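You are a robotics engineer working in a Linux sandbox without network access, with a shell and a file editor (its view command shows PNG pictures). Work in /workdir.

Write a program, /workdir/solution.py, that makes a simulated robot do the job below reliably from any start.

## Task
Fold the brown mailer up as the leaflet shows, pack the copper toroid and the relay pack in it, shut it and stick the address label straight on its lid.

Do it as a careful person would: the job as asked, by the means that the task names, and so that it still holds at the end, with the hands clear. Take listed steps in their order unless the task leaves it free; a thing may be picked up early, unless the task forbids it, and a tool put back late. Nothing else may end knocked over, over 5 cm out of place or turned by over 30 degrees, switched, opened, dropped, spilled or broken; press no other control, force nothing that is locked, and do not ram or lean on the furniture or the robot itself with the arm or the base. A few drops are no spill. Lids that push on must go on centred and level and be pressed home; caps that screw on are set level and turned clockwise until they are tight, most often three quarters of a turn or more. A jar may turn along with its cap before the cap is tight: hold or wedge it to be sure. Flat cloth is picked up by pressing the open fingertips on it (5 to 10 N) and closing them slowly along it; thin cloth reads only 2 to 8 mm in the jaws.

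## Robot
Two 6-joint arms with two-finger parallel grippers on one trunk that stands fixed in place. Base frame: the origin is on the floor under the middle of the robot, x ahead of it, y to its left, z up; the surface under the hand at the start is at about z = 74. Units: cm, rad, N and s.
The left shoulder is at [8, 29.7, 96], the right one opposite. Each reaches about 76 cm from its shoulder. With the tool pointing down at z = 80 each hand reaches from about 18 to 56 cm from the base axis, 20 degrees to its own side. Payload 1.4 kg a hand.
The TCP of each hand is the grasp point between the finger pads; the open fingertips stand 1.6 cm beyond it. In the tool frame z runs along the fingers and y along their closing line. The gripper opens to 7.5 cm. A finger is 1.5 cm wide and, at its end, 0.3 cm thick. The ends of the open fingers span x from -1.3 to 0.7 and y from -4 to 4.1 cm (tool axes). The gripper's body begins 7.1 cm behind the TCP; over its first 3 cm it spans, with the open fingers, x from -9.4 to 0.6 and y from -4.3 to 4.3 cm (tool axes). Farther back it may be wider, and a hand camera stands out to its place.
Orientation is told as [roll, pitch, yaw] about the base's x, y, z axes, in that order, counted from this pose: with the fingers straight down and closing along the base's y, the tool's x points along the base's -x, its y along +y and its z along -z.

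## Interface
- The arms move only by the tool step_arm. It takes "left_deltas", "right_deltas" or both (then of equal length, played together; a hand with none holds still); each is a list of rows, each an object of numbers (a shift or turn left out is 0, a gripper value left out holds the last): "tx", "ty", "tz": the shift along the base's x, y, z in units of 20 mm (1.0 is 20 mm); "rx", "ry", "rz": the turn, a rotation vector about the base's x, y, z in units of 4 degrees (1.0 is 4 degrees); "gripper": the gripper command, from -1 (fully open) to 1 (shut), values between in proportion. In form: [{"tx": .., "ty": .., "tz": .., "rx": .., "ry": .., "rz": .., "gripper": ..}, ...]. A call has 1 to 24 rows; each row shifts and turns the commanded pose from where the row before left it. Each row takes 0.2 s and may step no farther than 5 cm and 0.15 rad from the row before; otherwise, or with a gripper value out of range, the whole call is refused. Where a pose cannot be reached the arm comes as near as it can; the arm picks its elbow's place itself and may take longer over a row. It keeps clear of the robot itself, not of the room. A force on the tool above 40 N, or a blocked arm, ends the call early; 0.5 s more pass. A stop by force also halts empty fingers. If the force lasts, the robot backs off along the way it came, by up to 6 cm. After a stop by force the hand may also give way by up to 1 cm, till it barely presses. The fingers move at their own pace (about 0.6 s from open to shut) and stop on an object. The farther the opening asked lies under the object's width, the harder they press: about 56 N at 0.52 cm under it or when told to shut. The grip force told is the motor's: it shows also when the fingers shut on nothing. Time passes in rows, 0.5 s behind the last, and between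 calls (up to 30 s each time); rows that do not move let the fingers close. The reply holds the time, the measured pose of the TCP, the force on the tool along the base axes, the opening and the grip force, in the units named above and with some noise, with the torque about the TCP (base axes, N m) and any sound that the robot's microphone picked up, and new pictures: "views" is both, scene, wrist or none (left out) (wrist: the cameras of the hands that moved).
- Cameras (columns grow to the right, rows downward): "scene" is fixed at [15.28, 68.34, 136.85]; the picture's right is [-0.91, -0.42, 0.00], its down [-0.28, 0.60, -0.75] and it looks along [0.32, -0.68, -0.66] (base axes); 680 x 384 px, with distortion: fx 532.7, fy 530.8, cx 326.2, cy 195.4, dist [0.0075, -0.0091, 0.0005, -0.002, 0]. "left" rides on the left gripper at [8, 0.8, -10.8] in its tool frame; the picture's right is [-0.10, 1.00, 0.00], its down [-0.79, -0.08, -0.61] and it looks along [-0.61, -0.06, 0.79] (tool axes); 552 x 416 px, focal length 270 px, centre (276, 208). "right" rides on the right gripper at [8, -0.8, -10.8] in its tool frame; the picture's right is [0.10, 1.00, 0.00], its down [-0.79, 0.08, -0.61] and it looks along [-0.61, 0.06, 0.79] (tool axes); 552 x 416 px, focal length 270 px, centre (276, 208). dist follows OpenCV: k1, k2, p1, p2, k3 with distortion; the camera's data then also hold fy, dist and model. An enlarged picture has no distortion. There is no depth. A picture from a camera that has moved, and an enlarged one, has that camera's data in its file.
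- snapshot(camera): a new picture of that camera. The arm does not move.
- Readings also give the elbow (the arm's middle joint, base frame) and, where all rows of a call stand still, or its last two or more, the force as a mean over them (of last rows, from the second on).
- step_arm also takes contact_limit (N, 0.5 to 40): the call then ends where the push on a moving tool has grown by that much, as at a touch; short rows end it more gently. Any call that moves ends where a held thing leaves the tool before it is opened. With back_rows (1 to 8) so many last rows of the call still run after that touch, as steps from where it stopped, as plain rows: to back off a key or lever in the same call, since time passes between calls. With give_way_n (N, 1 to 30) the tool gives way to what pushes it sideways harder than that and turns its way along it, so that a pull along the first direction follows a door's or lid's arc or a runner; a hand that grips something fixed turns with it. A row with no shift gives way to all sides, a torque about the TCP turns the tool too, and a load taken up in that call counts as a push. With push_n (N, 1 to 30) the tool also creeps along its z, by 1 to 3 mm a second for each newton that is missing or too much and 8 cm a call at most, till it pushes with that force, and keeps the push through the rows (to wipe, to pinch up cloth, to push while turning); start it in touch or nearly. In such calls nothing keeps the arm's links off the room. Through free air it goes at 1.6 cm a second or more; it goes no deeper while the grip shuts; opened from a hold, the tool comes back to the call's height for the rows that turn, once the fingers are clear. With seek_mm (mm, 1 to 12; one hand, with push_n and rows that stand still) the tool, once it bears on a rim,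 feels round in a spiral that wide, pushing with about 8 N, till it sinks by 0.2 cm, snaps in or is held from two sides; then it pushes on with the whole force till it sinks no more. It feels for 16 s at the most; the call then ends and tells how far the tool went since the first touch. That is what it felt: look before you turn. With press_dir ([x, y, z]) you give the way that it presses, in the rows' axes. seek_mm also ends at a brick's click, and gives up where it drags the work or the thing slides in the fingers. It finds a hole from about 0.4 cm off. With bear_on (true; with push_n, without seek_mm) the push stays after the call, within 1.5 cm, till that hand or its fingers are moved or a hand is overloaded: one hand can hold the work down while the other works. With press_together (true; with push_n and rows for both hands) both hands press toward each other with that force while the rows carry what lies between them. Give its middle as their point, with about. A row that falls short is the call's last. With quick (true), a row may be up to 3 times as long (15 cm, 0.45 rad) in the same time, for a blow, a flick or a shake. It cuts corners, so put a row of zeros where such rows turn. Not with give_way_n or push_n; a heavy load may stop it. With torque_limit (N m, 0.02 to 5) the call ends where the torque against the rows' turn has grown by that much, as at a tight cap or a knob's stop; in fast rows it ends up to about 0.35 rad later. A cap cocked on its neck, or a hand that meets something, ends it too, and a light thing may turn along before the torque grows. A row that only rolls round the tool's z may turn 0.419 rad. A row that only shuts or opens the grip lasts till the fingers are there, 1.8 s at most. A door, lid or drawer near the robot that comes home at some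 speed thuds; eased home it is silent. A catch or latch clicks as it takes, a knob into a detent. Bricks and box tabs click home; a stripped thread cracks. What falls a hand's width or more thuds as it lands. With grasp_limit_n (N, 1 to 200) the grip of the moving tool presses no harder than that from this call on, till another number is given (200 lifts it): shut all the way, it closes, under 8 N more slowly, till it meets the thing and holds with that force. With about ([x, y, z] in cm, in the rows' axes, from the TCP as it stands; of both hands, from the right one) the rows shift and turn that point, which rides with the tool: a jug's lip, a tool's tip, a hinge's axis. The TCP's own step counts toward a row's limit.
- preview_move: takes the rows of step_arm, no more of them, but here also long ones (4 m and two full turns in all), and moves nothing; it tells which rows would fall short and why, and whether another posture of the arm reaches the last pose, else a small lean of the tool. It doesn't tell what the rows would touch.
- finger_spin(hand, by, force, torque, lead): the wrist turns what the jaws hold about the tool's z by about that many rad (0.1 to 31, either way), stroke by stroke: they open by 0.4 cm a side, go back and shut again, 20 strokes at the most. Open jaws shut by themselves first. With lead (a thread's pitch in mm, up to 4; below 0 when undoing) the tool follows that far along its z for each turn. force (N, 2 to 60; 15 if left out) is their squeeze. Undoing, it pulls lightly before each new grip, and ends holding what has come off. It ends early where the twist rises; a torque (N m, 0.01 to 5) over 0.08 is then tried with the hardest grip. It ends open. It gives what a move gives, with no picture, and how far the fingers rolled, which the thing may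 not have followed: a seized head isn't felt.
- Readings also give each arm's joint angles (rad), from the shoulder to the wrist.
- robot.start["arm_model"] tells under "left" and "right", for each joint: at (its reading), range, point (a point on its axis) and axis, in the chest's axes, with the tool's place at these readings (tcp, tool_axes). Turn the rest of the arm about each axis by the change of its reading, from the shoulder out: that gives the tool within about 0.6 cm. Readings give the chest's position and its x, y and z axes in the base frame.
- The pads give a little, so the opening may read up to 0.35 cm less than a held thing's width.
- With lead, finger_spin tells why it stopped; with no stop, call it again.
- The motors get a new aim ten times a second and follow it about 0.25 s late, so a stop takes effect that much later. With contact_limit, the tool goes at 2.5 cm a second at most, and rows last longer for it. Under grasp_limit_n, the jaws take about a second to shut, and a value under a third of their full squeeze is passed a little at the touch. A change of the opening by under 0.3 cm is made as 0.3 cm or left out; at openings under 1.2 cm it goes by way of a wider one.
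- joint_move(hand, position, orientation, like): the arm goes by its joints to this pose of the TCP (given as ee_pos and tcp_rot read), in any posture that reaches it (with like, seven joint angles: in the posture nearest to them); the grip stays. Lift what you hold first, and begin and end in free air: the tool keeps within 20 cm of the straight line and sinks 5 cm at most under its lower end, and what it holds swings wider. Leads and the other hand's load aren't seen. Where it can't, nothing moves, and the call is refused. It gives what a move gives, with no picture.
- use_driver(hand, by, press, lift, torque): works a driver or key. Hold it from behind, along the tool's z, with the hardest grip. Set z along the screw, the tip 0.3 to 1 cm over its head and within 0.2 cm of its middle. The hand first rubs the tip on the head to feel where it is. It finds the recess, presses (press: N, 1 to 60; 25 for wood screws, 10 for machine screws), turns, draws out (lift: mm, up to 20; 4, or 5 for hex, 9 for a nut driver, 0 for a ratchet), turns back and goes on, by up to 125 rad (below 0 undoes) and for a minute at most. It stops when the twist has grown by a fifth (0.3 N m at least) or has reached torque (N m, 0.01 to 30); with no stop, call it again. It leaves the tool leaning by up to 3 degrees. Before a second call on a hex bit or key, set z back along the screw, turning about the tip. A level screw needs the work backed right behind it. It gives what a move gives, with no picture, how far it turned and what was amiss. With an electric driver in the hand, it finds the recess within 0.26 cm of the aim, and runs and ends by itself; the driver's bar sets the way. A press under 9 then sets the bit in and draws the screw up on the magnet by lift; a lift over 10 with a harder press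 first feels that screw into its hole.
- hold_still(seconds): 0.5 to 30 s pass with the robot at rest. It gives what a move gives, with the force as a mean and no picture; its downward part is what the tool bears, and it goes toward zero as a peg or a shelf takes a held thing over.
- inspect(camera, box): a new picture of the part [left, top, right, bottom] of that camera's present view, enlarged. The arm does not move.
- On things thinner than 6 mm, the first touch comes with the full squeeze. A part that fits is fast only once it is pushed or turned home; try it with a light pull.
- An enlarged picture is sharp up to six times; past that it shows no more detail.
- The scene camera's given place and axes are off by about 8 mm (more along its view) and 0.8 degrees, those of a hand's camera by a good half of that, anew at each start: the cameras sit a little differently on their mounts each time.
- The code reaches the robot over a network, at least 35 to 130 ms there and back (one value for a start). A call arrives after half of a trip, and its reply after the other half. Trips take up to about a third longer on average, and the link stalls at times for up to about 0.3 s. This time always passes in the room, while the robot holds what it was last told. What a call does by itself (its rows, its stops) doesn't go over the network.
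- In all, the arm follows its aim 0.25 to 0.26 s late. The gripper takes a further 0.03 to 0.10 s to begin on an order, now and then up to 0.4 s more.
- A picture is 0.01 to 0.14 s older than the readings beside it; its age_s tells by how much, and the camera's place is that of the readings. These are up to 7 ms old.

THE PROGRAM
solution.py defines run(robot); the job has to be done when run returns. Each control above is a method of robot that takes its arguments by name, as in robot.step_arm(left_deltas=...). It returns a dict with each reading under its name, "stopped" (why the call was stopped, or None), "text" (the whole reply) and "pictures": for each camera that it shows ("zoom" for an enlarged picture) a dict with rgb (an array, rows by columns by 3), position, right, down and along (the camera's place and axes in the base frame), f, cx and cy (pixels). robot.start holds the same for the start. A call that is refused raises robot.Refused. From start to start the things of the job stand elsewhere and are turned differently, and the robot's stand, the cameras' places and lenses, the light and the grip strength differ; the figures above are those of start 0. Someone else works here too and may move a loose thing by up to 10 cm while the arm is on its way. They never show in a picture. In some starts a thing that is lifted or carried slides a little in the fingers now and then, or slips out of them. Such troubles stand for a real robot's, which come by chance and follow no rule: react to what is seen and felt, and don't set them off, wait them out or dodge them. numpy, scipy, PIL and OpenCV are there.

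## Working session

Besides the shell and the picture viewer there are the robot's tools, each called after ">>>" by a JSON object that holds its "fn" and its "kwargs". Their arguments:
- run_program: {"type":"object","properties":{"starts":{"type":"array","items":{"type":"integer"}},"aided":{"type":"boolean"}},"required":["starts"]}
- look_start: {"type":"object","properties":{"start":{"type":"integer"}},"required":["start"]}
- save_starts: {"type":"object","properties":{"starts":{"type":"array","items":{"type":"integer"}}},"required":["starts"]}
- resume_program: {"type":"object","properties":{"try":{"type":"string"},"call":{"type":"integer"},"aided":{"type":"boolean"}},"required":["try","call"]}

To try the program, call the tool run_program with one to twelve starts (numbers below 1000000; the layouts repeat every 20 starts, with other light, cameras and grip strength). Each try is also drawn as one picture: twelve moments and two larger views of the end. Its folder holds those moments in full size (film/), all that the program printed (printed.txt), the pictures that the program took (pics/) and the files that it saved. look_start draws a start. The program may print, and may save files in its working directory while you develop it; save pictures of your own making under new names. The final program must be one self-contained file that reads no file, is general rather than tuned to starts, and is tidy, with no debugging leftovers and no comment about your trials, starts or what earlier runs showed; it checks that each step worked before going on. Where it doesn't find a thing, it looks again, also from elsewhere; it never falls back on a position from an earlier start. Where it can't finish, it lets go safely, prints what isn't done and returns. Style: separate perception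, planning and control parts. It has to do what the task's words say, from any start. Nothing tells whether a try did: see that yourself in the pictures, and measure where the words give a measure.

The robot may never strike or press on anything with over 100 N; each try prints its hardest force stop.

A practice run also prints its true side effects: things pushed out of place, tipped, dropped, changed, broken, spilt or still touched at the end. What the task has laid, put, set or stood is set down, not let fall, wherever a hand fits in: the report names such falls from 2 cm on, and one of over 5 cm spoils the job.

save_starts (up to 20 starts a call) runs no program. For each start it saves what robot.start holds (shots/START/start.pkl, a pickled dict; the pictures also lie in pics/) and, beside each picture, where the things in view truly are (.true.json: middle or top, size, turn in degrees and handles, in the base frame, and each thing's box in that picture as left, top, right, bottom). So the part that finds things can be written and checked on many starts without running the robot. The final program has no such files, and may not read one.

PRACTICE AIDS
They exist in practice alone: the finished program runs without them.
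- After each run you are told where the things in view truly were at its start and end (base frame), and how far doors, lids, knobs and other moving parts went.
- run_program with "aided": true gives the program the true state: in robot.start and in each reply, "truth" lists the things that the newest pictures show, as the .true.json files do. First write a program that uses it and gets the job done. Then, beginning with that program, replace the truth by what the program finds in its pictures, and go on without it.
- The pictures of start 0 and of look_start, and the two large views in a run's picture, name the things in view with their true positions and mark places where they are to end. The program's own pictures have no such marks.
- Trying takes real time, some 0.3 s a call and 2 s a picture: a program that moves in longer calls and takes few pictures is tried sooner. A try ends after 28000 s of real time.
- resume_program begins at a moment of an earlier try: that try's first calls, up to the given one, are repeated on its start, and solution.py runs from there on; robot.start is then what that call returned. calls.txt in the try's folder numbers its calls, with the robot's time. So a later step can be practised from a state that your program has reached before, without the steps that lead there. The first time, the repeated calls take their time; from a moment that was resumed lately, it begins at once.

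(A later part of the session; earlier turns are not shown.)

```bash
cd /workdir && cat src/20_belief.py src/30_reach.py
```

```text
# ---------------------------------------------------------------- perception: cameras and estimation


class Picture:
    """An undistorted picture with its pinhole model and the pose that the robot reads for it."""

    def __init__(self, data, source):
        self.source = source
        self.f, self.centre = data["f"], vec(data["cx"] - 0.5, data["cy"] - 0.5)
        self.rgb = np.ascontiguousarray(data["rgb"])
        if np.any(data.get("dist", 0)):
            matrix = lambda fy: np.array([[self.f, 0, self.centre[0]], [0, fy, self.centre[1]], [0, 0, 1]])
            self.rgb = cv2.undistort(self.rgb, matrix(data["fy"]), np.array(data["dist"]), None, matrix(self.f))
        axes = np.array([data["right"], data["down"], data["along"]]).T
        self.read = pose(data["position"], Rotation.from_matrix(axes).as_matrix())
        self.pose = self.read
        self.size = vec(*self.rgb.shape[1::-1])
        self.smooth = cv2.GaussianBlur(self.rgb.astype(np.float32), (0, 0), 0.7) + 4
        self.warmth = 1 - self.smooth[..., 2] / self.smooth[..., 0]

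    def project(self, points):
        local = apply(inv(self.pose), points)
        return local[..., :2] / np.maximum(local[..., 2:], 1e-3) * self.f + self.centre

    def rays(self, pixels):
        flat = (np.asarray(pixels, float) - self.centre) / self.f
        return np.concatenate([flat, np.ones_like(flat[..., :1])], -1) @ self.pose[:3, :3].T

    def on_level(self, pixels, height):
        """Where the rays of these pixels meet a level plane."""
        rays = self.rays(pixels)
        return self.pose[:3, 3] + rays * (height - self.pose[2, 3]) / rays[..., 2:]

    def gradients(self, points, normals):
        """How the pixel of each point moves along its normal as the point moves in the room."""
        local = apply(inv(self.pose), points)
        along = -np.sum(normals * local[:, :2], 1) / local[:, 2]
        return (np.c_[normals, along] * self.f / local[:, 2:]) @ self.pose[:3, :3].T


def sample(image, pixels, border=0.0):
    pixels = pixels.astype(np.float32)
    return cv2.remap(image, pixels[..., 0], pixels[..., 1], cv2.INTER_LINEAR, borderValue=[border] * 3)


def twisted(t, twist):
    """A pose shifted, and turned about its own origin, along the base's axes."""
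    return pose(t[:3, 3] + twist[:3], rot(twist[3:]) @ t[:3, :3])


def gravity_torques(tool, points, axes):
    """Rough torque (N m) that the links' weight puts on each joint."""
    centres = [points[0], (points[1] + points[2]) / 2, (points[2] + points[3]) / 2, points[4], points[5],
               apply(tool, [-4.4, 0, -10])]
    weights = vec(0, 1.4, 1.0, 0.45, 0.4, 0.7) * 0.0981
    return vec(*[np.cross(weights[j:] @ (np.array(centres[j:]) - points[j]), -Z) @ axes[j] for j in range(6)])


def error_basis(kinematics, q, drive):
    """Twists of the true tool against the read one, a column for each unknown of unit variance:
    joint offsets, the tool's seat, sag, play (drive: each joint's last direction) and the arm's footing."""
    tool, points, axes = kinematics.chain(q)
    joints = np.vstack([np.cross(axes, tool[:3, 3] - points).T, axes.T]) * rad(1)
    seat = np.kron(np.diag([0.4, rad(1.5)]), tool[:3, :3])
    sag = joints * gravity_torques(tool, points, axes) * vec(0, 0.1, 0.1, 1, 1, 0)
    shift = np.eye(6, 3) * 0.3
    lean = np.vstack([np.cross(np.eye(3), tool[:3, 3] - points[0]).T, np.eye(3)]) * rad(0.6)
    return np.hstack([joints * 1.5, seat, sag[:, 1:5], joints * drive * 0.15, shift, lean])


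class Belief:
    """Gaussian estimate of both arms' errors, the scene camera's error and the mailer's state."""

    SIZES = {"left": 28, "right": 28, "left jitter": 6, "right jitter": 6, "scene": 6, "box": 6,
             "hinges": len(HINGES)}
    JITTER = np.r_[[0.06] * 3, [rad(0.17)] * 3]

    def __init__(self):
        ends = np.cumsum(list(self.SIZES.values()))
        self.part = {name: np.arange(end - size, end) for (name, size), end in zip(self.SIZES.items(), ends)}
        self.mean = np.zeros(ends[-1])
        self.cov = np.eye(ends[-1])
        self.reset("scene", 0, np.r_[[0.9] * 3, [rad(0.8)] * 3])
        for hand in HANDS:
            self.hand_moved(hand)

    def reset(self, part, mean, sigma):
        index = self.part[part] if isinstance(part, str) else np.atleast_1d(part)
        self.mean[index] = mean
        self.cov[index, :] = self.cov[:, index] = 0
        self.cov[index, index] = np.square(sigma)

    def loosen(self, part, sigma):
        index = self.part[part] if isinstance(part, str) else np.atleast_1d(part)
        self.cov[index, index] += np.square(sigma)

    def hand_moved(self, hand):
        self.reset(hand + " jitter", 0, self.JITTER)

    def hinge(self, name):
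        return self.part["hinges"][HINGES.index(name)]

    def set_flat(self, position, yaw, sigma):
        self.reset("box", np.r_[position[:2], TABLE_Z, 0, 0, yaw], [sigma, sigma, 0.02, 1e-3, 1e-3, sigma / 15])
        self.reset("hinges", 0, 2e-3)

    def expect(self, name, angle, sigma):
        self.reset(self.hinge(name), rad(angle), rad(sigma))

    @property
    def box(self):
        state = self.mean[self.part["box"]]
        return pose(state[:3], rot(np.r_[state[3:5], 0]) @ rot(Z * state[5]))

    @property
    def angles(self):
        return dict(zip(HINGES, self.mean[self.part["hinges"]]))

    def arm_error(self, hand, basis):
        return basis @ self.mean[self.part[hand]] + self.mean[self.part[hand + " jitter"]]

    def place_camera(self, picture):
        """Sets the picture's true pose; returns its twist's Jacobian and the point that it turns about."""
        jacobian = np.zeros((6, len(self.mean)))
        if picture.source == "scene":
            picture.pose = twisted(picture.read, self.mean[self.part["scene"]])
            jacobian[:, self.part["scene"]] = np.eye(6)
            return jacobian, picture.pose[:3, 3]
        tool = twisted(picture.tool, self.arm_error(picture.source, picture.basis))
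        picture.pose = tool @ picture.mount
        jacobian[:, self.part[picture.source]] = picture.basis
        jacobian[:, self.part[picture.source + " jitter"]] = np.eye(6)
        return jacobian, tool[:3, 3]

    def copy(self):
        other = Belief()
        other.mean, other.cov = self.mean.copy(), self.cov.copy()
        return other


class Outline:
    """Points along the edges of the mailer's panels."""

    def __init__(self, spacing=0.4):
        points, outward, panel = [], [], []
        for index, (_, _, _, corners) in enumerate(PANELS.values()):
            for a, b in zip(corners, np.roll(corners, -1, 0)):
                count = max(1, int(np.linalg.norm(b - a) / spacing))
                points += [a + (b - a) * (i + 0.5) / count for i in range(count)]
                outward += [np.cross(unit(b - a), Z)] * count
                panel += [index] * count
        self.points, self.outward, self.panel = np.array(points), np.array(outward), np.array(panel)
        self.carries = np.zeros((len(PANELS), len(HINGES)))
        for index, name in enumerate(PANEL_NAMES):
            while name != "base":
                self.carries[index, HINGES.index(name)] = 1
                name = PANELS[name][0]

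    @staticmethod
    def first_hit(poses, eye, targets):
        """Share of the way from the eye to each target at which a panel is met first (inf for none)."""
        nearest = np.full(len(targets), np.inf)
        for t, (_, _, _, corners) in zip(poses, PANELS.values()):
            back = inv(t)
            start, way = apply(back, eye), (targets - eye) @ back[:3, :3].T
            share = (CARD / 2 - start[2]) / np.where(np.abs(way[:, 2]) < 1e-9, 1e-9, way[:, 2])
            hit = (share > 0) & inside_polygon(corners, start + share[:, None] * way)
            nearest = np.where(hit, np.minimum(nearest, share), nearest)
        return nearest

    def placed(self, belief):
        box = belief.box
        local = panel_poses(belief.angles)
        poses = np.array([box @ local[name] for name in PANEL_NAMES])
        own = poses[self.panel]
        points = np.einsum("nij,nj->ni", own[:, :3, :3], self.points) + own[:, :3, 3]
        return poses, points, np.einsum("nij,nj->ni", own[:, :3, :3], self.outward), own[:, :3, 2]

    def jacobian(self, belief, poses, chosen, points, gradients):
        """Rows for residuals with these gradients, over the mailer's part of the state."""
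        rows = np.zeros((len(points), len(belief.mean)))
        rows[:, belief.part["box"]] = np.c_[gradients, np.cross(points - poses[0, :3, 3], gradients)]
        for j, name in enumerate(HINGES):
            _, pivot, axis, _ = PANELS[name]
            t = poses[j + 1]
            lever = np.cross(points - apply(t, pivot), gradients) @ (t[:3, :3] @ axis)
            rows[:, belief.hinge(name)] = lever * self.carries[self.panel[chosen], j]
        return rows


OUTLINE = Outline()


def silhouette_matches(picture, poses, points, outward, faces, reach):
    """Pairs the mailer's silhouette with steps from card to a paler ground in the picture."""
    eye = picture.pose[:3, 3]
    pixels = picture.project(points)
    tangents = picture.project(points + 0.05 * np.cross(faces, outward)) - pixels
    normals = tangents[:, ::-1] * [1, -1] / (np.linalg.norm(tangents, axis=1, keepdims=True) + 1e-9)
    normals *= np.sign(np.sum(normals * (picture.project(points + 0.05 * outward) - pixels), 1))[:, None]
    chosen = np.flatnonzero(np.all((pixels > 3) & (pixels < picture.size - 4), 1))
    scale = picture.f / np.linalg.norm(points - eye, axis=1)
    for beyond in (0.1, 0.5):
        probes = eye + picture.rays(pixels[chosen] + normals[chosen] * beyond * scale[chosen, None])
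        chosen = chosen[np.isinf(Outline.first_hit(poses, eye, probes))]
    if len(chosen) < 3:
        return chosen[:0], np.zeros((0, 2)), np.zeros((0, 2))
    pixels, normals = pixels[chosen], normals[chosen]
    steps = np.arange(-reach - 2, reach + 2.1, 0.5)
    lines = pixels[:, None] + normals[:, None] * steps[None, :, None]
    warmth = sample(picture.warmth, lines, np.nan)
    dark = sample(cv2.dilate((picture.smooth.max(2) < 75).astype(np.float32), np.ones((5, 5))), lines, 1.0) > 0
    drop = np.nan_to_num(warmth[:, :-4] - warmth[:, 4:]) * ~(dark[:, :-4] | dark[:, 4:]) * (warmth[:, 4:] < 0.3)
    steps, rows = steps[2:-2], np.arange(len(chosen))
    best = np.clip(np.argmax(drop * np.exp(-0.5 * (steps / reach) ** 2), 1), 2, len(steps) - 3)
    near = np.maximum(np.stack([drop[rows, best + k] for k in range(-2, 3)], 1), 0)
    offsets = steps[best] + 0.5 * (near @ np.arange(-2, 3)) / (near.sum(1) + 1e-9)
    good = (drop[rows, best] > 0.07) & ~dark[:, dark.shape[1] // 2]
    return chosen[good], normals[good], (pixels + normals * offsets[:, None])[good]


def fit_mailer(belief, pictures, reaches=(30, 20, 12, 8, 5, 3, 3)):
    """Updates the belief from these pictures; returns the number of edge points that agree."""
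    prior, precision = belief.mean.copy(), np.linalg.inv(belief.cov)
    for reach in reaches:
        poses, points, outward, faces = OUTLINE.placed(belief)
        rows, misses = [], []
        for picture in pictures:
            camera, pivot = belief.place_camera(picture)
            chosen, normals, targets = silhouette_matches(picture, poses, points, outward, faces, reach)
            gradients = picture.gradients(points[chosen], normals)
            rows.append(OUTLINE.jacobian(belief, poses, chosen, points[chosen], gradients)
                        - np.c_[gradients, np.cross(points[chosen] - pivot, gradients)] @ camera)
            misses.append(np.sum((targets - picture.project(points[chosen])) * normals, 1))
        rows, misses = np.vstack(rows), np.concatenate(misses)
        step, sigma = np.zeros_like(prior), max(reach / 4, 0.8)
        for width in (reach / 2, reach / 4, reach / 5, reach / 5):
            weights = 1 / (1 + ((misses - rows @ step) / width) ** 2) / sigma ** 2
            information = precision + rows.T @ (rows * weights[:, None])
            step = np.linalg.solve(information, rows.T @ (weights * misses) + precision @ (prior - belief.mean))
        belief.mean = belief.mean + step
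    belief.cov = np.linalg.inv(information)
    for picture in pictures:
        belief.place_camera(picture)
    return int(np.sum(np.abs(misses - rows @ step) < 1))


def find_fingertips(picture, mount):
    """The camera's mount, shifted so that the open fingertips lie where the picture shows them."""
    corners = np.array([[0.55, s * 3.87, TIP - 0.02] for s in (-1, 1)])
    picture.pose = mount
    bright = picture.smooth.max(2)
    found = []
    for pixel in picture.project(corners):
        radius = 0.085 * picture.f
        left, top = np.maximum(pixel - radius, 0).astype(int)
        patch = bright[top:int(pixel[1] + radius), left:int(pixel[0] + radius)]
        level = (np.percentile(patch, 3) + np.percentile(patch, 60)) / 2
        _, labels = cv2.connectedComponents((patch < level).astype(np.uint8))
        counts = np.bincount(labels[-1])[1:]
        if not counts.any():
            return None
        rows, columns = np.nonzero(labels == 1 + np.argmax(counts))
        end = rows < rows.min() + 0.005 * picture.f
        found.append(vec(left + columns[end].mean(), top + rows.min() - 0.5))

    def misses(shift):
        picture.pose = pose(shift) @ mount
        return np.r_[(picture.project(corners) - found).ravel(), shift]

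    fit = least_squares(misses, np.zeros(3))
    return pose(fit.x) @ mount if np.linalg.norm(fit.x) < 1.5 and np.abs(fit.fun[:4]).max() < 0.015 * picture.f else None
# ---------------------------------------------------------------- planning: what the arms can reach

WRIST = vec(-4.4, 0, -16.62)  # where the last two joints' axes meet, in the tool frame


def _between(a, b, count):
    return [np.asarray(a) + (np.asarray(b) - np.asarray(a)) * share for share in np.linspace(0, 1, count)]


def finger_section(back):
    """A finger's extent along the tool's x, and its thickness, so far behind its tip."""
    return -0.55 - 0.87 * back, 0.6, np.interp(back, [0, 2.6, 7], [0.28, 0.65, 2.1])


def _finger_balls():
    balls = []
    for back in (0.3, 1.1, 2.1, 3.3, 4.7, 6.2, 7.7):
        low, high, thickness = finger_section(back)
        radius = max(thickness / 2, 0.3)
        balls += [(x, thickness / 2, TIP - back, radius)
                  for x in np.linspace(low + radius, high - radius, 2 + int((high - low) / 2.2))]
    return np.vstack([np.array(balls) * [1, side, 1, 1] for side in (-1, 1)])


# Balls that cover a hand with shut fingers (x, y, z in the tool frame, and radius); the fingers' come first.
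FINGER_BALLS = len(_finger_balls())
HAND_BALLS = np.vstack(
    [_finger_balls()] + [(x, y, -8.2, 1.0) for x in (-8.6, -5.9, -3.2, -0.4) for y in (-3.5, -1.2, 1.2, 3.5)]
    + [(-4.4, 0, -12.5, 3.3), (*WRIST, 4.0)] + _between((1.5, 0, -11.7, 0.9), (8.7, 0, -11.7, 1.7), 4))
JAW_SIDES = np.sign(HAND_BALLS[:, 1]) * (np.arange(len(HAND_BALLS)) < FINGER_BALLS)


class Postures:
    """Closed-form joint angles of one arm for an array of tool poses, and balls that cover the arm."""

    UPPER, FORE, FORE_SKEW, LINK = 26.4, 25.22, rad(13.76), 7.39

    def __init__(self, kinematics, tools, widths=0.0):
        side = -SIDES[kinematics.hand]
        column, shoulder_z = kinematics.points[0], kinematics.points[1, 2]
        axes, origin = tools[..., :3, :3], tools[..., :3, 3]
        wrist = origin + axes @ WRIST
        away = (wrist - column) * [1, 1, 0]
        distance = np.linalg.norm(away, axis=-1)
        out = away / distance[..., None]
        across = np.cross(Z, out)
        dot = lambda a, b: np.sum(a * b, -1)
        in_plane = lambda angle: out * np.sin(angle)[..., None] + Z * np.cos(angle)[..., None]
        along = axes[..., 2]
        dip = (np.arctan2(dot(along, out), along[..., 2]) + rad(80)) % rad(360) - rad(80)
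        link, knuckle = in_plane(dip), in_plane(dip + rad(90))
        r, z = distance - self.LINK * np.sin(dip) - 2.0, wrist[..., 2] - self.LINK * np.cos(dip) - shoulder_z
        bend = np.arccos(np.clip((r ** 2 + z ** 2 - self.UPPER ** 2 - self.FORE ** 2) / (2 * self.UPPER * self.FORE), -1, 1))
        lift = np.arctan2(r, z) - np.arctan2(self.FORE * np.sin(bend), self.UPPER + self.FORE * np.cos(bend))
        elbow = bend + self.FORE_SKEW
        spin = np.arctan2(-side * dot(axes[..., 0], np.cross(along, knuckle)), dot(axes[..., 0], knuckle))
        self.q = np.stack([-side * np.arctan2(out[..., 1], out[..., 0]), lift, elbow, dip - lift - elbow,
                           np.arccos(np.clip(-side * dot(along, across), -1, 1)), spin], -1)
        low, high = kinematics.limits.T
        self.margin = np.minimum(np.minimum(self.q - low, high - self.q).min(-1), bend - rad(33))

        fourth, fore = wrist - self.LINK * link, in_plane(lift + bend)
        arm = (_between(fourth - 24 * fore, fourth - 5 * fore, 6) + [fourth - 1.1 * across, fourth + 1.1 * across]
               + _between(fourth + 2 * link - 5.2 * knuckle, wrist - 6.2 * knuckle, 3))
        own = HAND_BALLS[:, :3] + (np.asarray(widths)[..., None] / 2 * JAW_SIDES)[..., None] * Y
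        hand = origin[..., None, :] + own @ np.swapaxes(axes, -1, -2)
        self.centres = np.concatenate([hand, np.stack(arm, -2)], -2)
        self.radii = np.r_[HAND_BALLS[:, 3], [3.0] * 6, [4.3] * 2, [3.7] * 3]


def clearance(a, b, radii):
    """Least distance between two sets of balls; leading axes broadcast."""
    apart = np.linalg.norm(a[..., :, None, :] - b[..., None, :, :], axis=-1)
    return (apart - radii[:, None] - radii[None, :]).min((-1, -2))


TIP_CORNERS = np.array([(x, y, TIP) for x in (-0.55, 0.6) for y in (-0.28, 0.28)])
ARM_GAP = 1.5


def tip_corner(axes, direction):
    """The corner of the shut fingertips that lies farthest along a direction."""
    return TIP_CORNERS[np.argmax(TIP_CORNERS @ axes.T @ direction)]


class Block:
    """An obstacle: a box with a pose and half sizes."""

    def __init__(self, place, half):
        self.place, self.half = place, np.asarray(half, float)

    def distance(self, points):
        beyond = np.abs(apply(inv(self.place), points)) - self.half
        return np.linalg.norm(np.maximum(beyond, 0), axis=-1) + np.minimum(beyond.max(-1), 0)


class Room:
    """What the arms have to keep clear of."""

    BEAM = Block(pose((0, 0, 81)), (16.6, 43, 5.3))

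    def __init__(self, kinematics):
        self.kinematics, self.things = kinematics, {}

    def postures(self, hand, tools, widths=0.0):
        return Postures(self.kinematics[hand], np.asarray(tools), widths)

    def commanded(self, hand, steps):
        """The postures that the motors are sent to for these steps, which lie beyond the true ones in a push."""
        arm = self.kinematics[hand]
        angles = self.postures(hand, [step.target for step in steps]).q
        return self.postures(hand, [step.target if step.force is None else arm.chain(q + arm.lead(q, step.force, step.at))[0]
                                    for step, q in zip(steps, angles)], [step.width or 0 for step in steps])

    def body_leeway(self, hand, postures):
        """For each posture, how far (cm) it stays from the robot's body and from the joints' limits."""
        centres, radii, own = postures.centres, postures.radii, slice(len(HAND_BALLS))
        column = np.linalg.norm((centres[..., own, :] - self.kinematics[hand].points[0])[..., :2], axis=-1)
        return np.minimum.reduce([(self.BEAM.distance(centres) - radii).min(-1), (column - radii[own] - 8).min(-1),
                                  deg(postures.margin) / 5])

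    def leeway(self, hand, postures, card=None):
        """The same, with the table, the things on it and these points of card counted in."""
        centres, radii, body = postures.centres, postures.radii, slice(FINGER_BALLS, None)
        gaps = [self.body_leeway(hand, postures), (centres[..., body, 2] - radii[body] - TABLE_Z).min(-1)]
        gaps += [(block.distance(centres) - radii).min(-1) for block in self.things.values()]
        if card is not None and len(card):
            gaps.append((cKDTree(card).query(centres, distance_upper_bound=9)[0] - radii).min(-1))
        return np.minimum.reduce(gaps)

    def allows(self, hand, stroke, card):
        """Whether a hand can go through these steps."""
        postures = self.postures(hand, [step.target for step in stroke], [step.width or 0 for step in stroke])
        return self.leeway(hand, postures, card).min() > 0.4 and self.body_leeway(hand, self.commanded(hand, stroke)).min() > 0.4
```

```bash
cd /workdir && cat src/32_routes.py src/35_strokes.py
```

```text
def rest_pose(hand, height=94.0):
    """A place for a hand that has nothing to do."""
    side = -SIDES[hand]
    return pose((36, 30 * side, height), aimed(Z - 0.2 * X, -X + 0.3 * side * Y))


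def sweep(room, start, end, stride, turn):
    """Tool poses of both hands on the way between two sets of joint angles, in steps of a given size."""
    poses = lambda share: {hand: room.kinematics[hand].chain(start[hand] + share * (end[hand] - start[hand]))[0]
                           for hand in HANDS}
    coarse = [poses(share) for share in np.linspace(0, 1, 5)]
    steps = np.array([gap(a[hand], b[hand]) for a, b in zip(coarse, coarse[1:]) for hand in HANDS]) / [stride, turn]
    count = max(1, math.ceil(4 * steps.max()))
    return [poses((i + 1) / count) for i in range(count)]


def lifted(room, hand, tool, height):
    """Joint angles with the fingertips at least so high, as nearly over the given pose as the arm can."""
    rise = max(0.0, height - apply(tool, [0, 0, TIP])[2])
    inward = unit((room.kinematics[hand].points[0] - tool[:3, 3]) * [1, 1, 0])
    tilts = [turn_about(tool[:3, 3], np.cross(Z, inward) * rad(tilt)) @ tool for tilt in (0, 10, 20, 30, 40)]
    postures = room.postures(hand, [raised(option, rise) for option in tilts])
    return postures.q[np.argmax(postures.margin > rad(4))]


def plan_route(room, now, targets, widths, card):
    """Joint angles for both hands from their present poses to the targets, clear of everything."""
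    goals = {**now, **targets}
    start, end = ({hand: room.postures(hand, tools[hand]).q for hand in HANDS} for tools in (now, goals))
    rests = {hand: room.postures(hand, rest_pose(hand)).q for hand in HANDS}
    top = max([card[:, 2].max()] + [TABLE_Z + 2]) + 2.5

    def candidates():
        yield [start, end]
        for height in (top, top + 4, top + 9):
            up, over = ({hand: lifted(room, hand, tools[hand], height) if hand in targets else start[hand]
                         for hand in HANDS} for tools in (now, goals))
            yield [start, up, end]
            yield [start, over, end]
            yield [start, up, over, end]
            for hand in targets if len(targets) == 2 else ():
                yield [start, up, {**up, hand: over[hand]}, over, end]
            yield [start, up, {**up, **{hand: rests[hand] for hand in targets}}, over, end]

    def leeways(tools):
        postures = {hand: room.postures(hand, [stage[hand] for stage in tools], widths[hand]) for hand in HANDS}
        apart = clearance(postures["left"].centres, postures["right"].centres, postures["left"].radii)
        return np.array([room.leeway(hand, postures[hand], card) for hand in targets] + [apart - 0.5])

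    needed = np.minimum(leeways([now, goals]).min(1) - 0.15, 1.5)
    best = (-np.inf, None)
    for route in candidates():
        tools = [stage for a, b in zip(route, route[1:]) for stage in sweep(room, a, b, 2.0, 0.15)]
        spare = (leeways(tools).min(1) - needed).min()
        if spare >= 0:
            return route
        best = max(best, (spare, route), key=lambda pair: pair[0])
    if best[0] < -1.0:
        raise Trouble("no clear way for the hands")
    return best[1]


def standing_card(frame, states, without=()):
    """Points of the panels that stand clear of the table, for each of these sets of hinge angles."""
    points = np.vstack([mailer_points(angles, [name for name in PANEL_NAMES if name not in without]) for angles in states])
    return apply(frame, points[points[:, 2] > 0.6])


def choose_hold(room, hand, frame, holds, stroke, states):
    """The first of these holds that leaves room for the other hand's stroke and for the panels it moves, or None."""
    postures = room.postures(hand, frame @ np.array([[hold.tool, hold.approach] for hold in holds]), holds[0].width)
    fit = room.leeway(hand, postures, standing_card(frame, states, holds[0].touched)).min(1) > 0.6
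    worker = room.commanded(OTHER[hand], [step.within(frame) for step in stroke])
    for index in np.flatnonzero(fit):
        if clearance(postures.centres[index, :, None], worker.centres, worker.radii).min() > ARM_GAP:
            pushing = room.commanded(hand, [Step(holds[index].tool, force=holds[index].force).within(frame)])
            if room.body_leeway(hand, pushing).min() > 0.4 and clearance(pushing.centres, worker.centres, worker.radii).min() > ARM_GAP:
                return holds[index]
    return None
# ---------------------------------------------------------------- planning: strokes, in the mailer's frame

OPEN = 7.5
CREASE_MOMENT = 0.7  # N cm, for each cm of crease
PRESS = 20.0  # N: with which a hand holds the blank down
FACE_SLOPE = rad(8)  # of the fingers' outer faces


class Step:
    """One row's aim for one hand: the tool's pose, the opening, and a force to push with at a point of the tool."""

    def __init__(self, target, width=None, force=None, at=(0, 0, TIP)):
        self.target, self.width, self.force, self.at = target, width, force, at

    def within(self, frame):
        return Step(frame @ self.target, self.width, None if self.force is None else frame[:3, :3] @ self.force, self.at)


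def raised(tool, height):
    return pose(height * Z) @ tool


class Edge:
    """A spot on the outer edge of a panel that lies on the table, and the arc on which it rises."""

    def __init__(self, name, spot):
        _, point, self.axis, _ = PANELS[name]
        self.name, self.out = name, np.cross(Z, self.axis)
        self.moment = CREASE_MOMENT * np.ptp(PANELS[name][3] @ self.axis)
        self.length = (vec(*spot, 0) - point) @ self.out
        self.hinge = vec(*spot, CARD / 2) - self.length * self.out

    def direction(self, angle):
        return self.out * math.cos(angle) + Z * math.sin(angle)


class Pinch:
    """Raises a flat panel with one hand: one open finger stands on its parent, the other is shut on its edge,
    and the hand rolls over the standing finger."""

    PRESS = 23.0

    def __init__(self, edge, hand, side, slant, roll):
        self.edge, self.hand, self.roll = edge, hand, rad(roll)
        upright = aimed(Z + side * math.tan(rad(slant)), side)
        outer, self.middle = np.sign(upright[:, 1] @ edge.out) * Y, vec(0.45 * np.sign(slant), 0, TIP)
        self.catching, self.standing = self.middle + 3.73 * outer, self.middle - 3.8 * outer
        self.axes = rot(-edge.axis * (CARD + 0.03) / OPEN) @ upright
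        self.stroke = [Step(raised(self.start(0), 2.5))] + self.rolling(self.start(0), np.linspace(0, self.roll, 3), self.PRESS)

    def start(self, angle, tilt=0.0):
        """The tool's pose with both fingertips down, for a panel that stands at this angle."""
        spot = self.edge.hinge * [1, 1, 0] + self.edge.out * (self.edge.length * math.cos(angle) + 0.3)
        level = placed(self.axes, spot, self.catching)
        return turn_about(apply(level, self.middle), self.edge.axis * tilt) @ level

    def rolling(self, start, rolls, press):
        return [Step(turn_about(apply(start, self.standing), self.edge.axis * roll) @ start, 0, -Z * press, self.standing)
                for roll in rolls]

    def fits(self, room, frame, card):
        return room.allows(self.hand, [step.within(frame) for step in self.stroke], card)


class Press:
    """Holds the mailer down with the shut fingertips."""

    def __init__(self, axes, point, force=PRESS, width=0.0, touched=()):
        lowest = tip_corner(axes, -Z) * [1, abs(axes[2, 1]) > 0.05, 1]
        self.tool, self.force, self.width, self.touched = placed(axes, point, lowest), -Z * force, width, touched
        self.approach = raised(self.tool, 2)

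    def taking(self):
        return [Step(raised(self.tool, 1))] + touch_down(self.tool, -self.force[2])

    def leaving(self):
        return [Step(self.tool, force=-Z * press) for press in (5, 0)] + [Step(raised(self.tool, z)) for z in (0.5, 1.5, 3)]


def presses(hand, points, frame):
    """Ways for one hand to press on one of these points, the more upright ones first."""
    side = frame[:3, :3].T @ Y * -SIDES[hand]
    near = frame[:3, :3].T @ -X
    leans = [(15, 15), (25, 0), (25, 25), (5, 30), (25, -15), (38, 0), (35, 25), (15, 40), (38, -20), (48, 0), (45, 30),
             (54, 0), (54, 25)]
    axes = [aimed(Z + side * math.tan(rad(out)) + near * math.tan(rad(back)),
                  near * math.cos(rad(turn)) + side * math.sin(rad(turn))) for out, back in leans for turn in (45, 0, 90)]
    return [Press(a, vec(*point, CARD)) for point in points for a in axes]


class Grip:
    """Holds the mailer by the faces of a panel."""

    width = 3.5

    def __init__(self, tool, touched, first, force=5):
        """`first` is the pose in which the panel is taken."""
        self.tool, self.touched, self.first, self.force = tool, touched, first, -Z * force
        self.approach = self.first @ pose(-5 * Z)

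    def taking(self):
        return [Step(self.first @ pose(-Z * back)) for back in (4, 2.5, 1.2, 0, 0)] + [Step(self.first, 0)] * 4 + self.setting()

    def setting(self):
        return [Step(blend(self.first, self.tool, share), force=self.force) for share in np.linspace(0.2, 1, 5)]

    def leaving(self):
        return [Step(self.tool, self.width)] * 3 + [Step(self.tool @ pose(-Z * back)) for back in (1, 3, 5)]


class FrontGrip(Grip):
    """Holds the mailer by its front wall, and sets that wall upright."""

    def __init__(self, hand, angles, along, slant):
        side = SIDES[hand] * X
        self.flat = placed(aimed(-Y + side * math.tan(rad(slant)), side), vec(0, -HALF_WIDTH - 2.8, CARD / 2) + along * side, (0, 0, TIP))
        self.start = angles["front"]
        super().__init__(self.at(rad(89)), ("front",), self.at(self.start))

    def setting(self):
        return []

    def at(self, wall, tilt=0.0):
        """The tool's pose with the wall at an angle and the mailer tilted about its back edge."""
        return turn_about(HALF_WIDTH * Y, -tilt * X) @ panel_poses({"front": wall})["front"] @ self.flat


def front_grips(hand, angles):
    return [FrontGrip(hand, angles, along, slant) for slant in (28, 38) for along in (4.4, 3.2)]


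def ridge_presses(hand):
    """Light holds with the fingers' slanted edges, or their flat, across the front part of a finished side wall."""
    side = SIDES[hand] * X
    touched = [hand + part for part in (" outer", " top", " inner", " front ear", " back ear", " wing")] + ["front", "lid"]
    forks = [Press(rot(Z * rad(turn) * side[0]) @ aimed(Z + side * math.tan(rad(42)), -side), 8.25 * side + vec(0, -2.3, HEIGHT + 0.17), 8, 2.7, touched)
             for turn in (0, 10, 20)]
    return forks + [Press(aimed(Z + side * math.tan(rad(lean)), -Y), 8.2 * side + vec(0, -2.3, HEIGHT + 0.17), 6, 0, touched) for lean in (70, 76)]


class Fold:
    """Folds a raised panel right over with the flat of the shut fingers while the other hand holds the blank."""

    DEPTH = 1.4

    def __init__(self, edge, hand, side, slant, lean, anchors):
        """The fingers slant to one side, and lean outward, by so many degrees."""
        self.edge, self.hand, self.anchors, self.hold = edge, hand, anchors, None
        self.axes = aimed(Z + edge.out * math.tan(rad(lean)) + side * math.tan(rad(slant)), side)
        self.face = rad(90 - lean) + FACE_SLOPE
        self.corner = tip_corner(self.axes, -edge.out - Z)
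        self.stroke = [Step(self.tool(a, self.DEPTH, beyond)) for a, beyond in zip(rad([25, 65, 110, 178]), (1, 0, 0, 0))]

    def tool(self, angle, depth=0.0, beyond=0.0):
        """The tool's pose with the panel's edge lying on the finger, `depth` above its tip."""
        edge = self.edge
        tip = (edge.hinge + edge.length * edge.direction(angle) - depth * edge.direction(max(angle, self.face))
               - CARD / 2 * edge.direction(angle + math.pi / 2))
        return placed(self.axes, tip + beyond * edge.out, self.corner)

    def fits(self, room, frame, card):
        """Whether both hands have room with the mailer in this frame; chooses the holding hand's pose."""
        if not room.allows(self.hand, [step.within(frame) for step in self.stroke], card):
            return False
        holder, name = OTHER[self.hand], self.edge.name
        swept = [{name: angle} for angle in rad([45, 70, 90, 110, 135, 160])]
        self.hold = choose_hold(room, holder, frame, presses(holder, self.anchors, frame), self.stroke, swept)
        return self.hold is not None


class Drag:
    """Slides the blank with both hands' shut fingertips pressed on it."""

    PRESS = 9.0

    def __init__(self, spots, start, goal):
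        self.spots, self.start, self.goal, self.holds = spots, start, goal, {}

    def tool(self, hand, hold, share):
        """A hand's pose in the base frame, some share of the way."""
        spot = vec(*self.spots[hand], CARD)
        return pose(apply(blend(self.start, self.goal, share), spot) - apply(self.start, spot)) @ hold

    def fits(self, room, card):
        """Whether both hands have room all the way, with these points of the mailer standing; chooses their poses."""
        shares, centres = (0, 0.5, 1), {}
        for hand in HANDS:
            holds = self.start @ np.array([hold.tool for hold in presses(hand, [self.spots[hand]], self.start)])
            fit = np.all([room.leeway(hand, room.postures(hand, self.tool(hand, holds, share)),
                                      apply(blend(self.start, self.goal, share), card)) > 0.8 for share in shares], 0)
            for hold in holds[fit]:
                pushing = room.commanded(hand, [Step(self.tool(hand, hold, share), force=-Z * self.PRESS) for share in shares])
                if room.body_leeway(hand, pushing).min() > 1.5:
                    self.holds[hand], centres[hand] = hold, pushing.centres
                    break
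            else:
                return False
        return clearance(centres["left"], centres["right"], pushing.radii).min() > ARM_GAP + 1


def drags(start, goal, angles):
    """The ways to slide the blank from one place to another."""
    pairs = [((-u, v), (u, v)) for u, v in ((11, 0), (11, 3), (7, 8), (10.5, 7), (6, 14), (10, 14.5), (17, 0))]
    pairs += [((0, a), (0, b)) for a, b in ((-3, 14), (-8, 8))]
    return [Drag(dict(zip(hands, pair)), start, goal) for pair in pairs if all(lies_flat(spot, angles) for spot in pair)
            for hands in (HANDS, HANDS[::-1])]


def pinches(name):
    """The ways to raise a flat panel, the preferred ones first."""
    if name in ("tuck", "front"):
        return [Pinch(Edge(name, (3.5 * s, 24.02 if name == "tuck" else -10.2)), hand, s * X, slant, roll)
                for roll in (33, 26) for slant in (0, 8, 15) for hand, s in SIDES.items()]
    if name == "back":
        return [Pinch(Edge(name, (9.9 * s, 9.87)), hand, s * X, slant, roll)
                for roll in (33, 26) for slant in (0, 8, 15) for hand, s in SIDES.items()]


def folds(name):
    """The ways to fold a raised panel over, the preferred ones first."""
    if name == "tuck":
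        return [Fold(Edge(name, (3.2 * s, 24.02)), hand, s * X, slant, lean, [(-4 * s, 12.8), (-5.5 * s, 12.8)])
                for lean in (0, -8, -18) for slant in (12, 22, 30) for hand, s in SIDES.items()]
    if name == "front":
        return [Fold(Edge(name, (5.5 * s, -10.2)), hand, s * X, slant, lean, [(-2 * s, 2.6), (-4 * s, 2.6)])
                for lean in (0, -10) for slant in (12, 22, 30) for hand, s in SIDES.items()]
    hand = name.split()[0]
    s = SIDES[hand]
    return [Fold(Edge(name, (12.44 * s, 15.2)), hand, -Y, slant, 5, [(-2 * s, 12), (-5 * s, 11.5)]) for slant in (12, 22, 32)]


def touch_down(tool, press, at=(0, 0, TIP)):
    """Steps that bring the fingertips down on a spot and press."""
    return [Step(raised(tool, z)) for z in (0.5, 0.15)] + [Step(tool, force=-Z * press * k, at=at) for k in (0.3, 0.65, 1, 1)]
```

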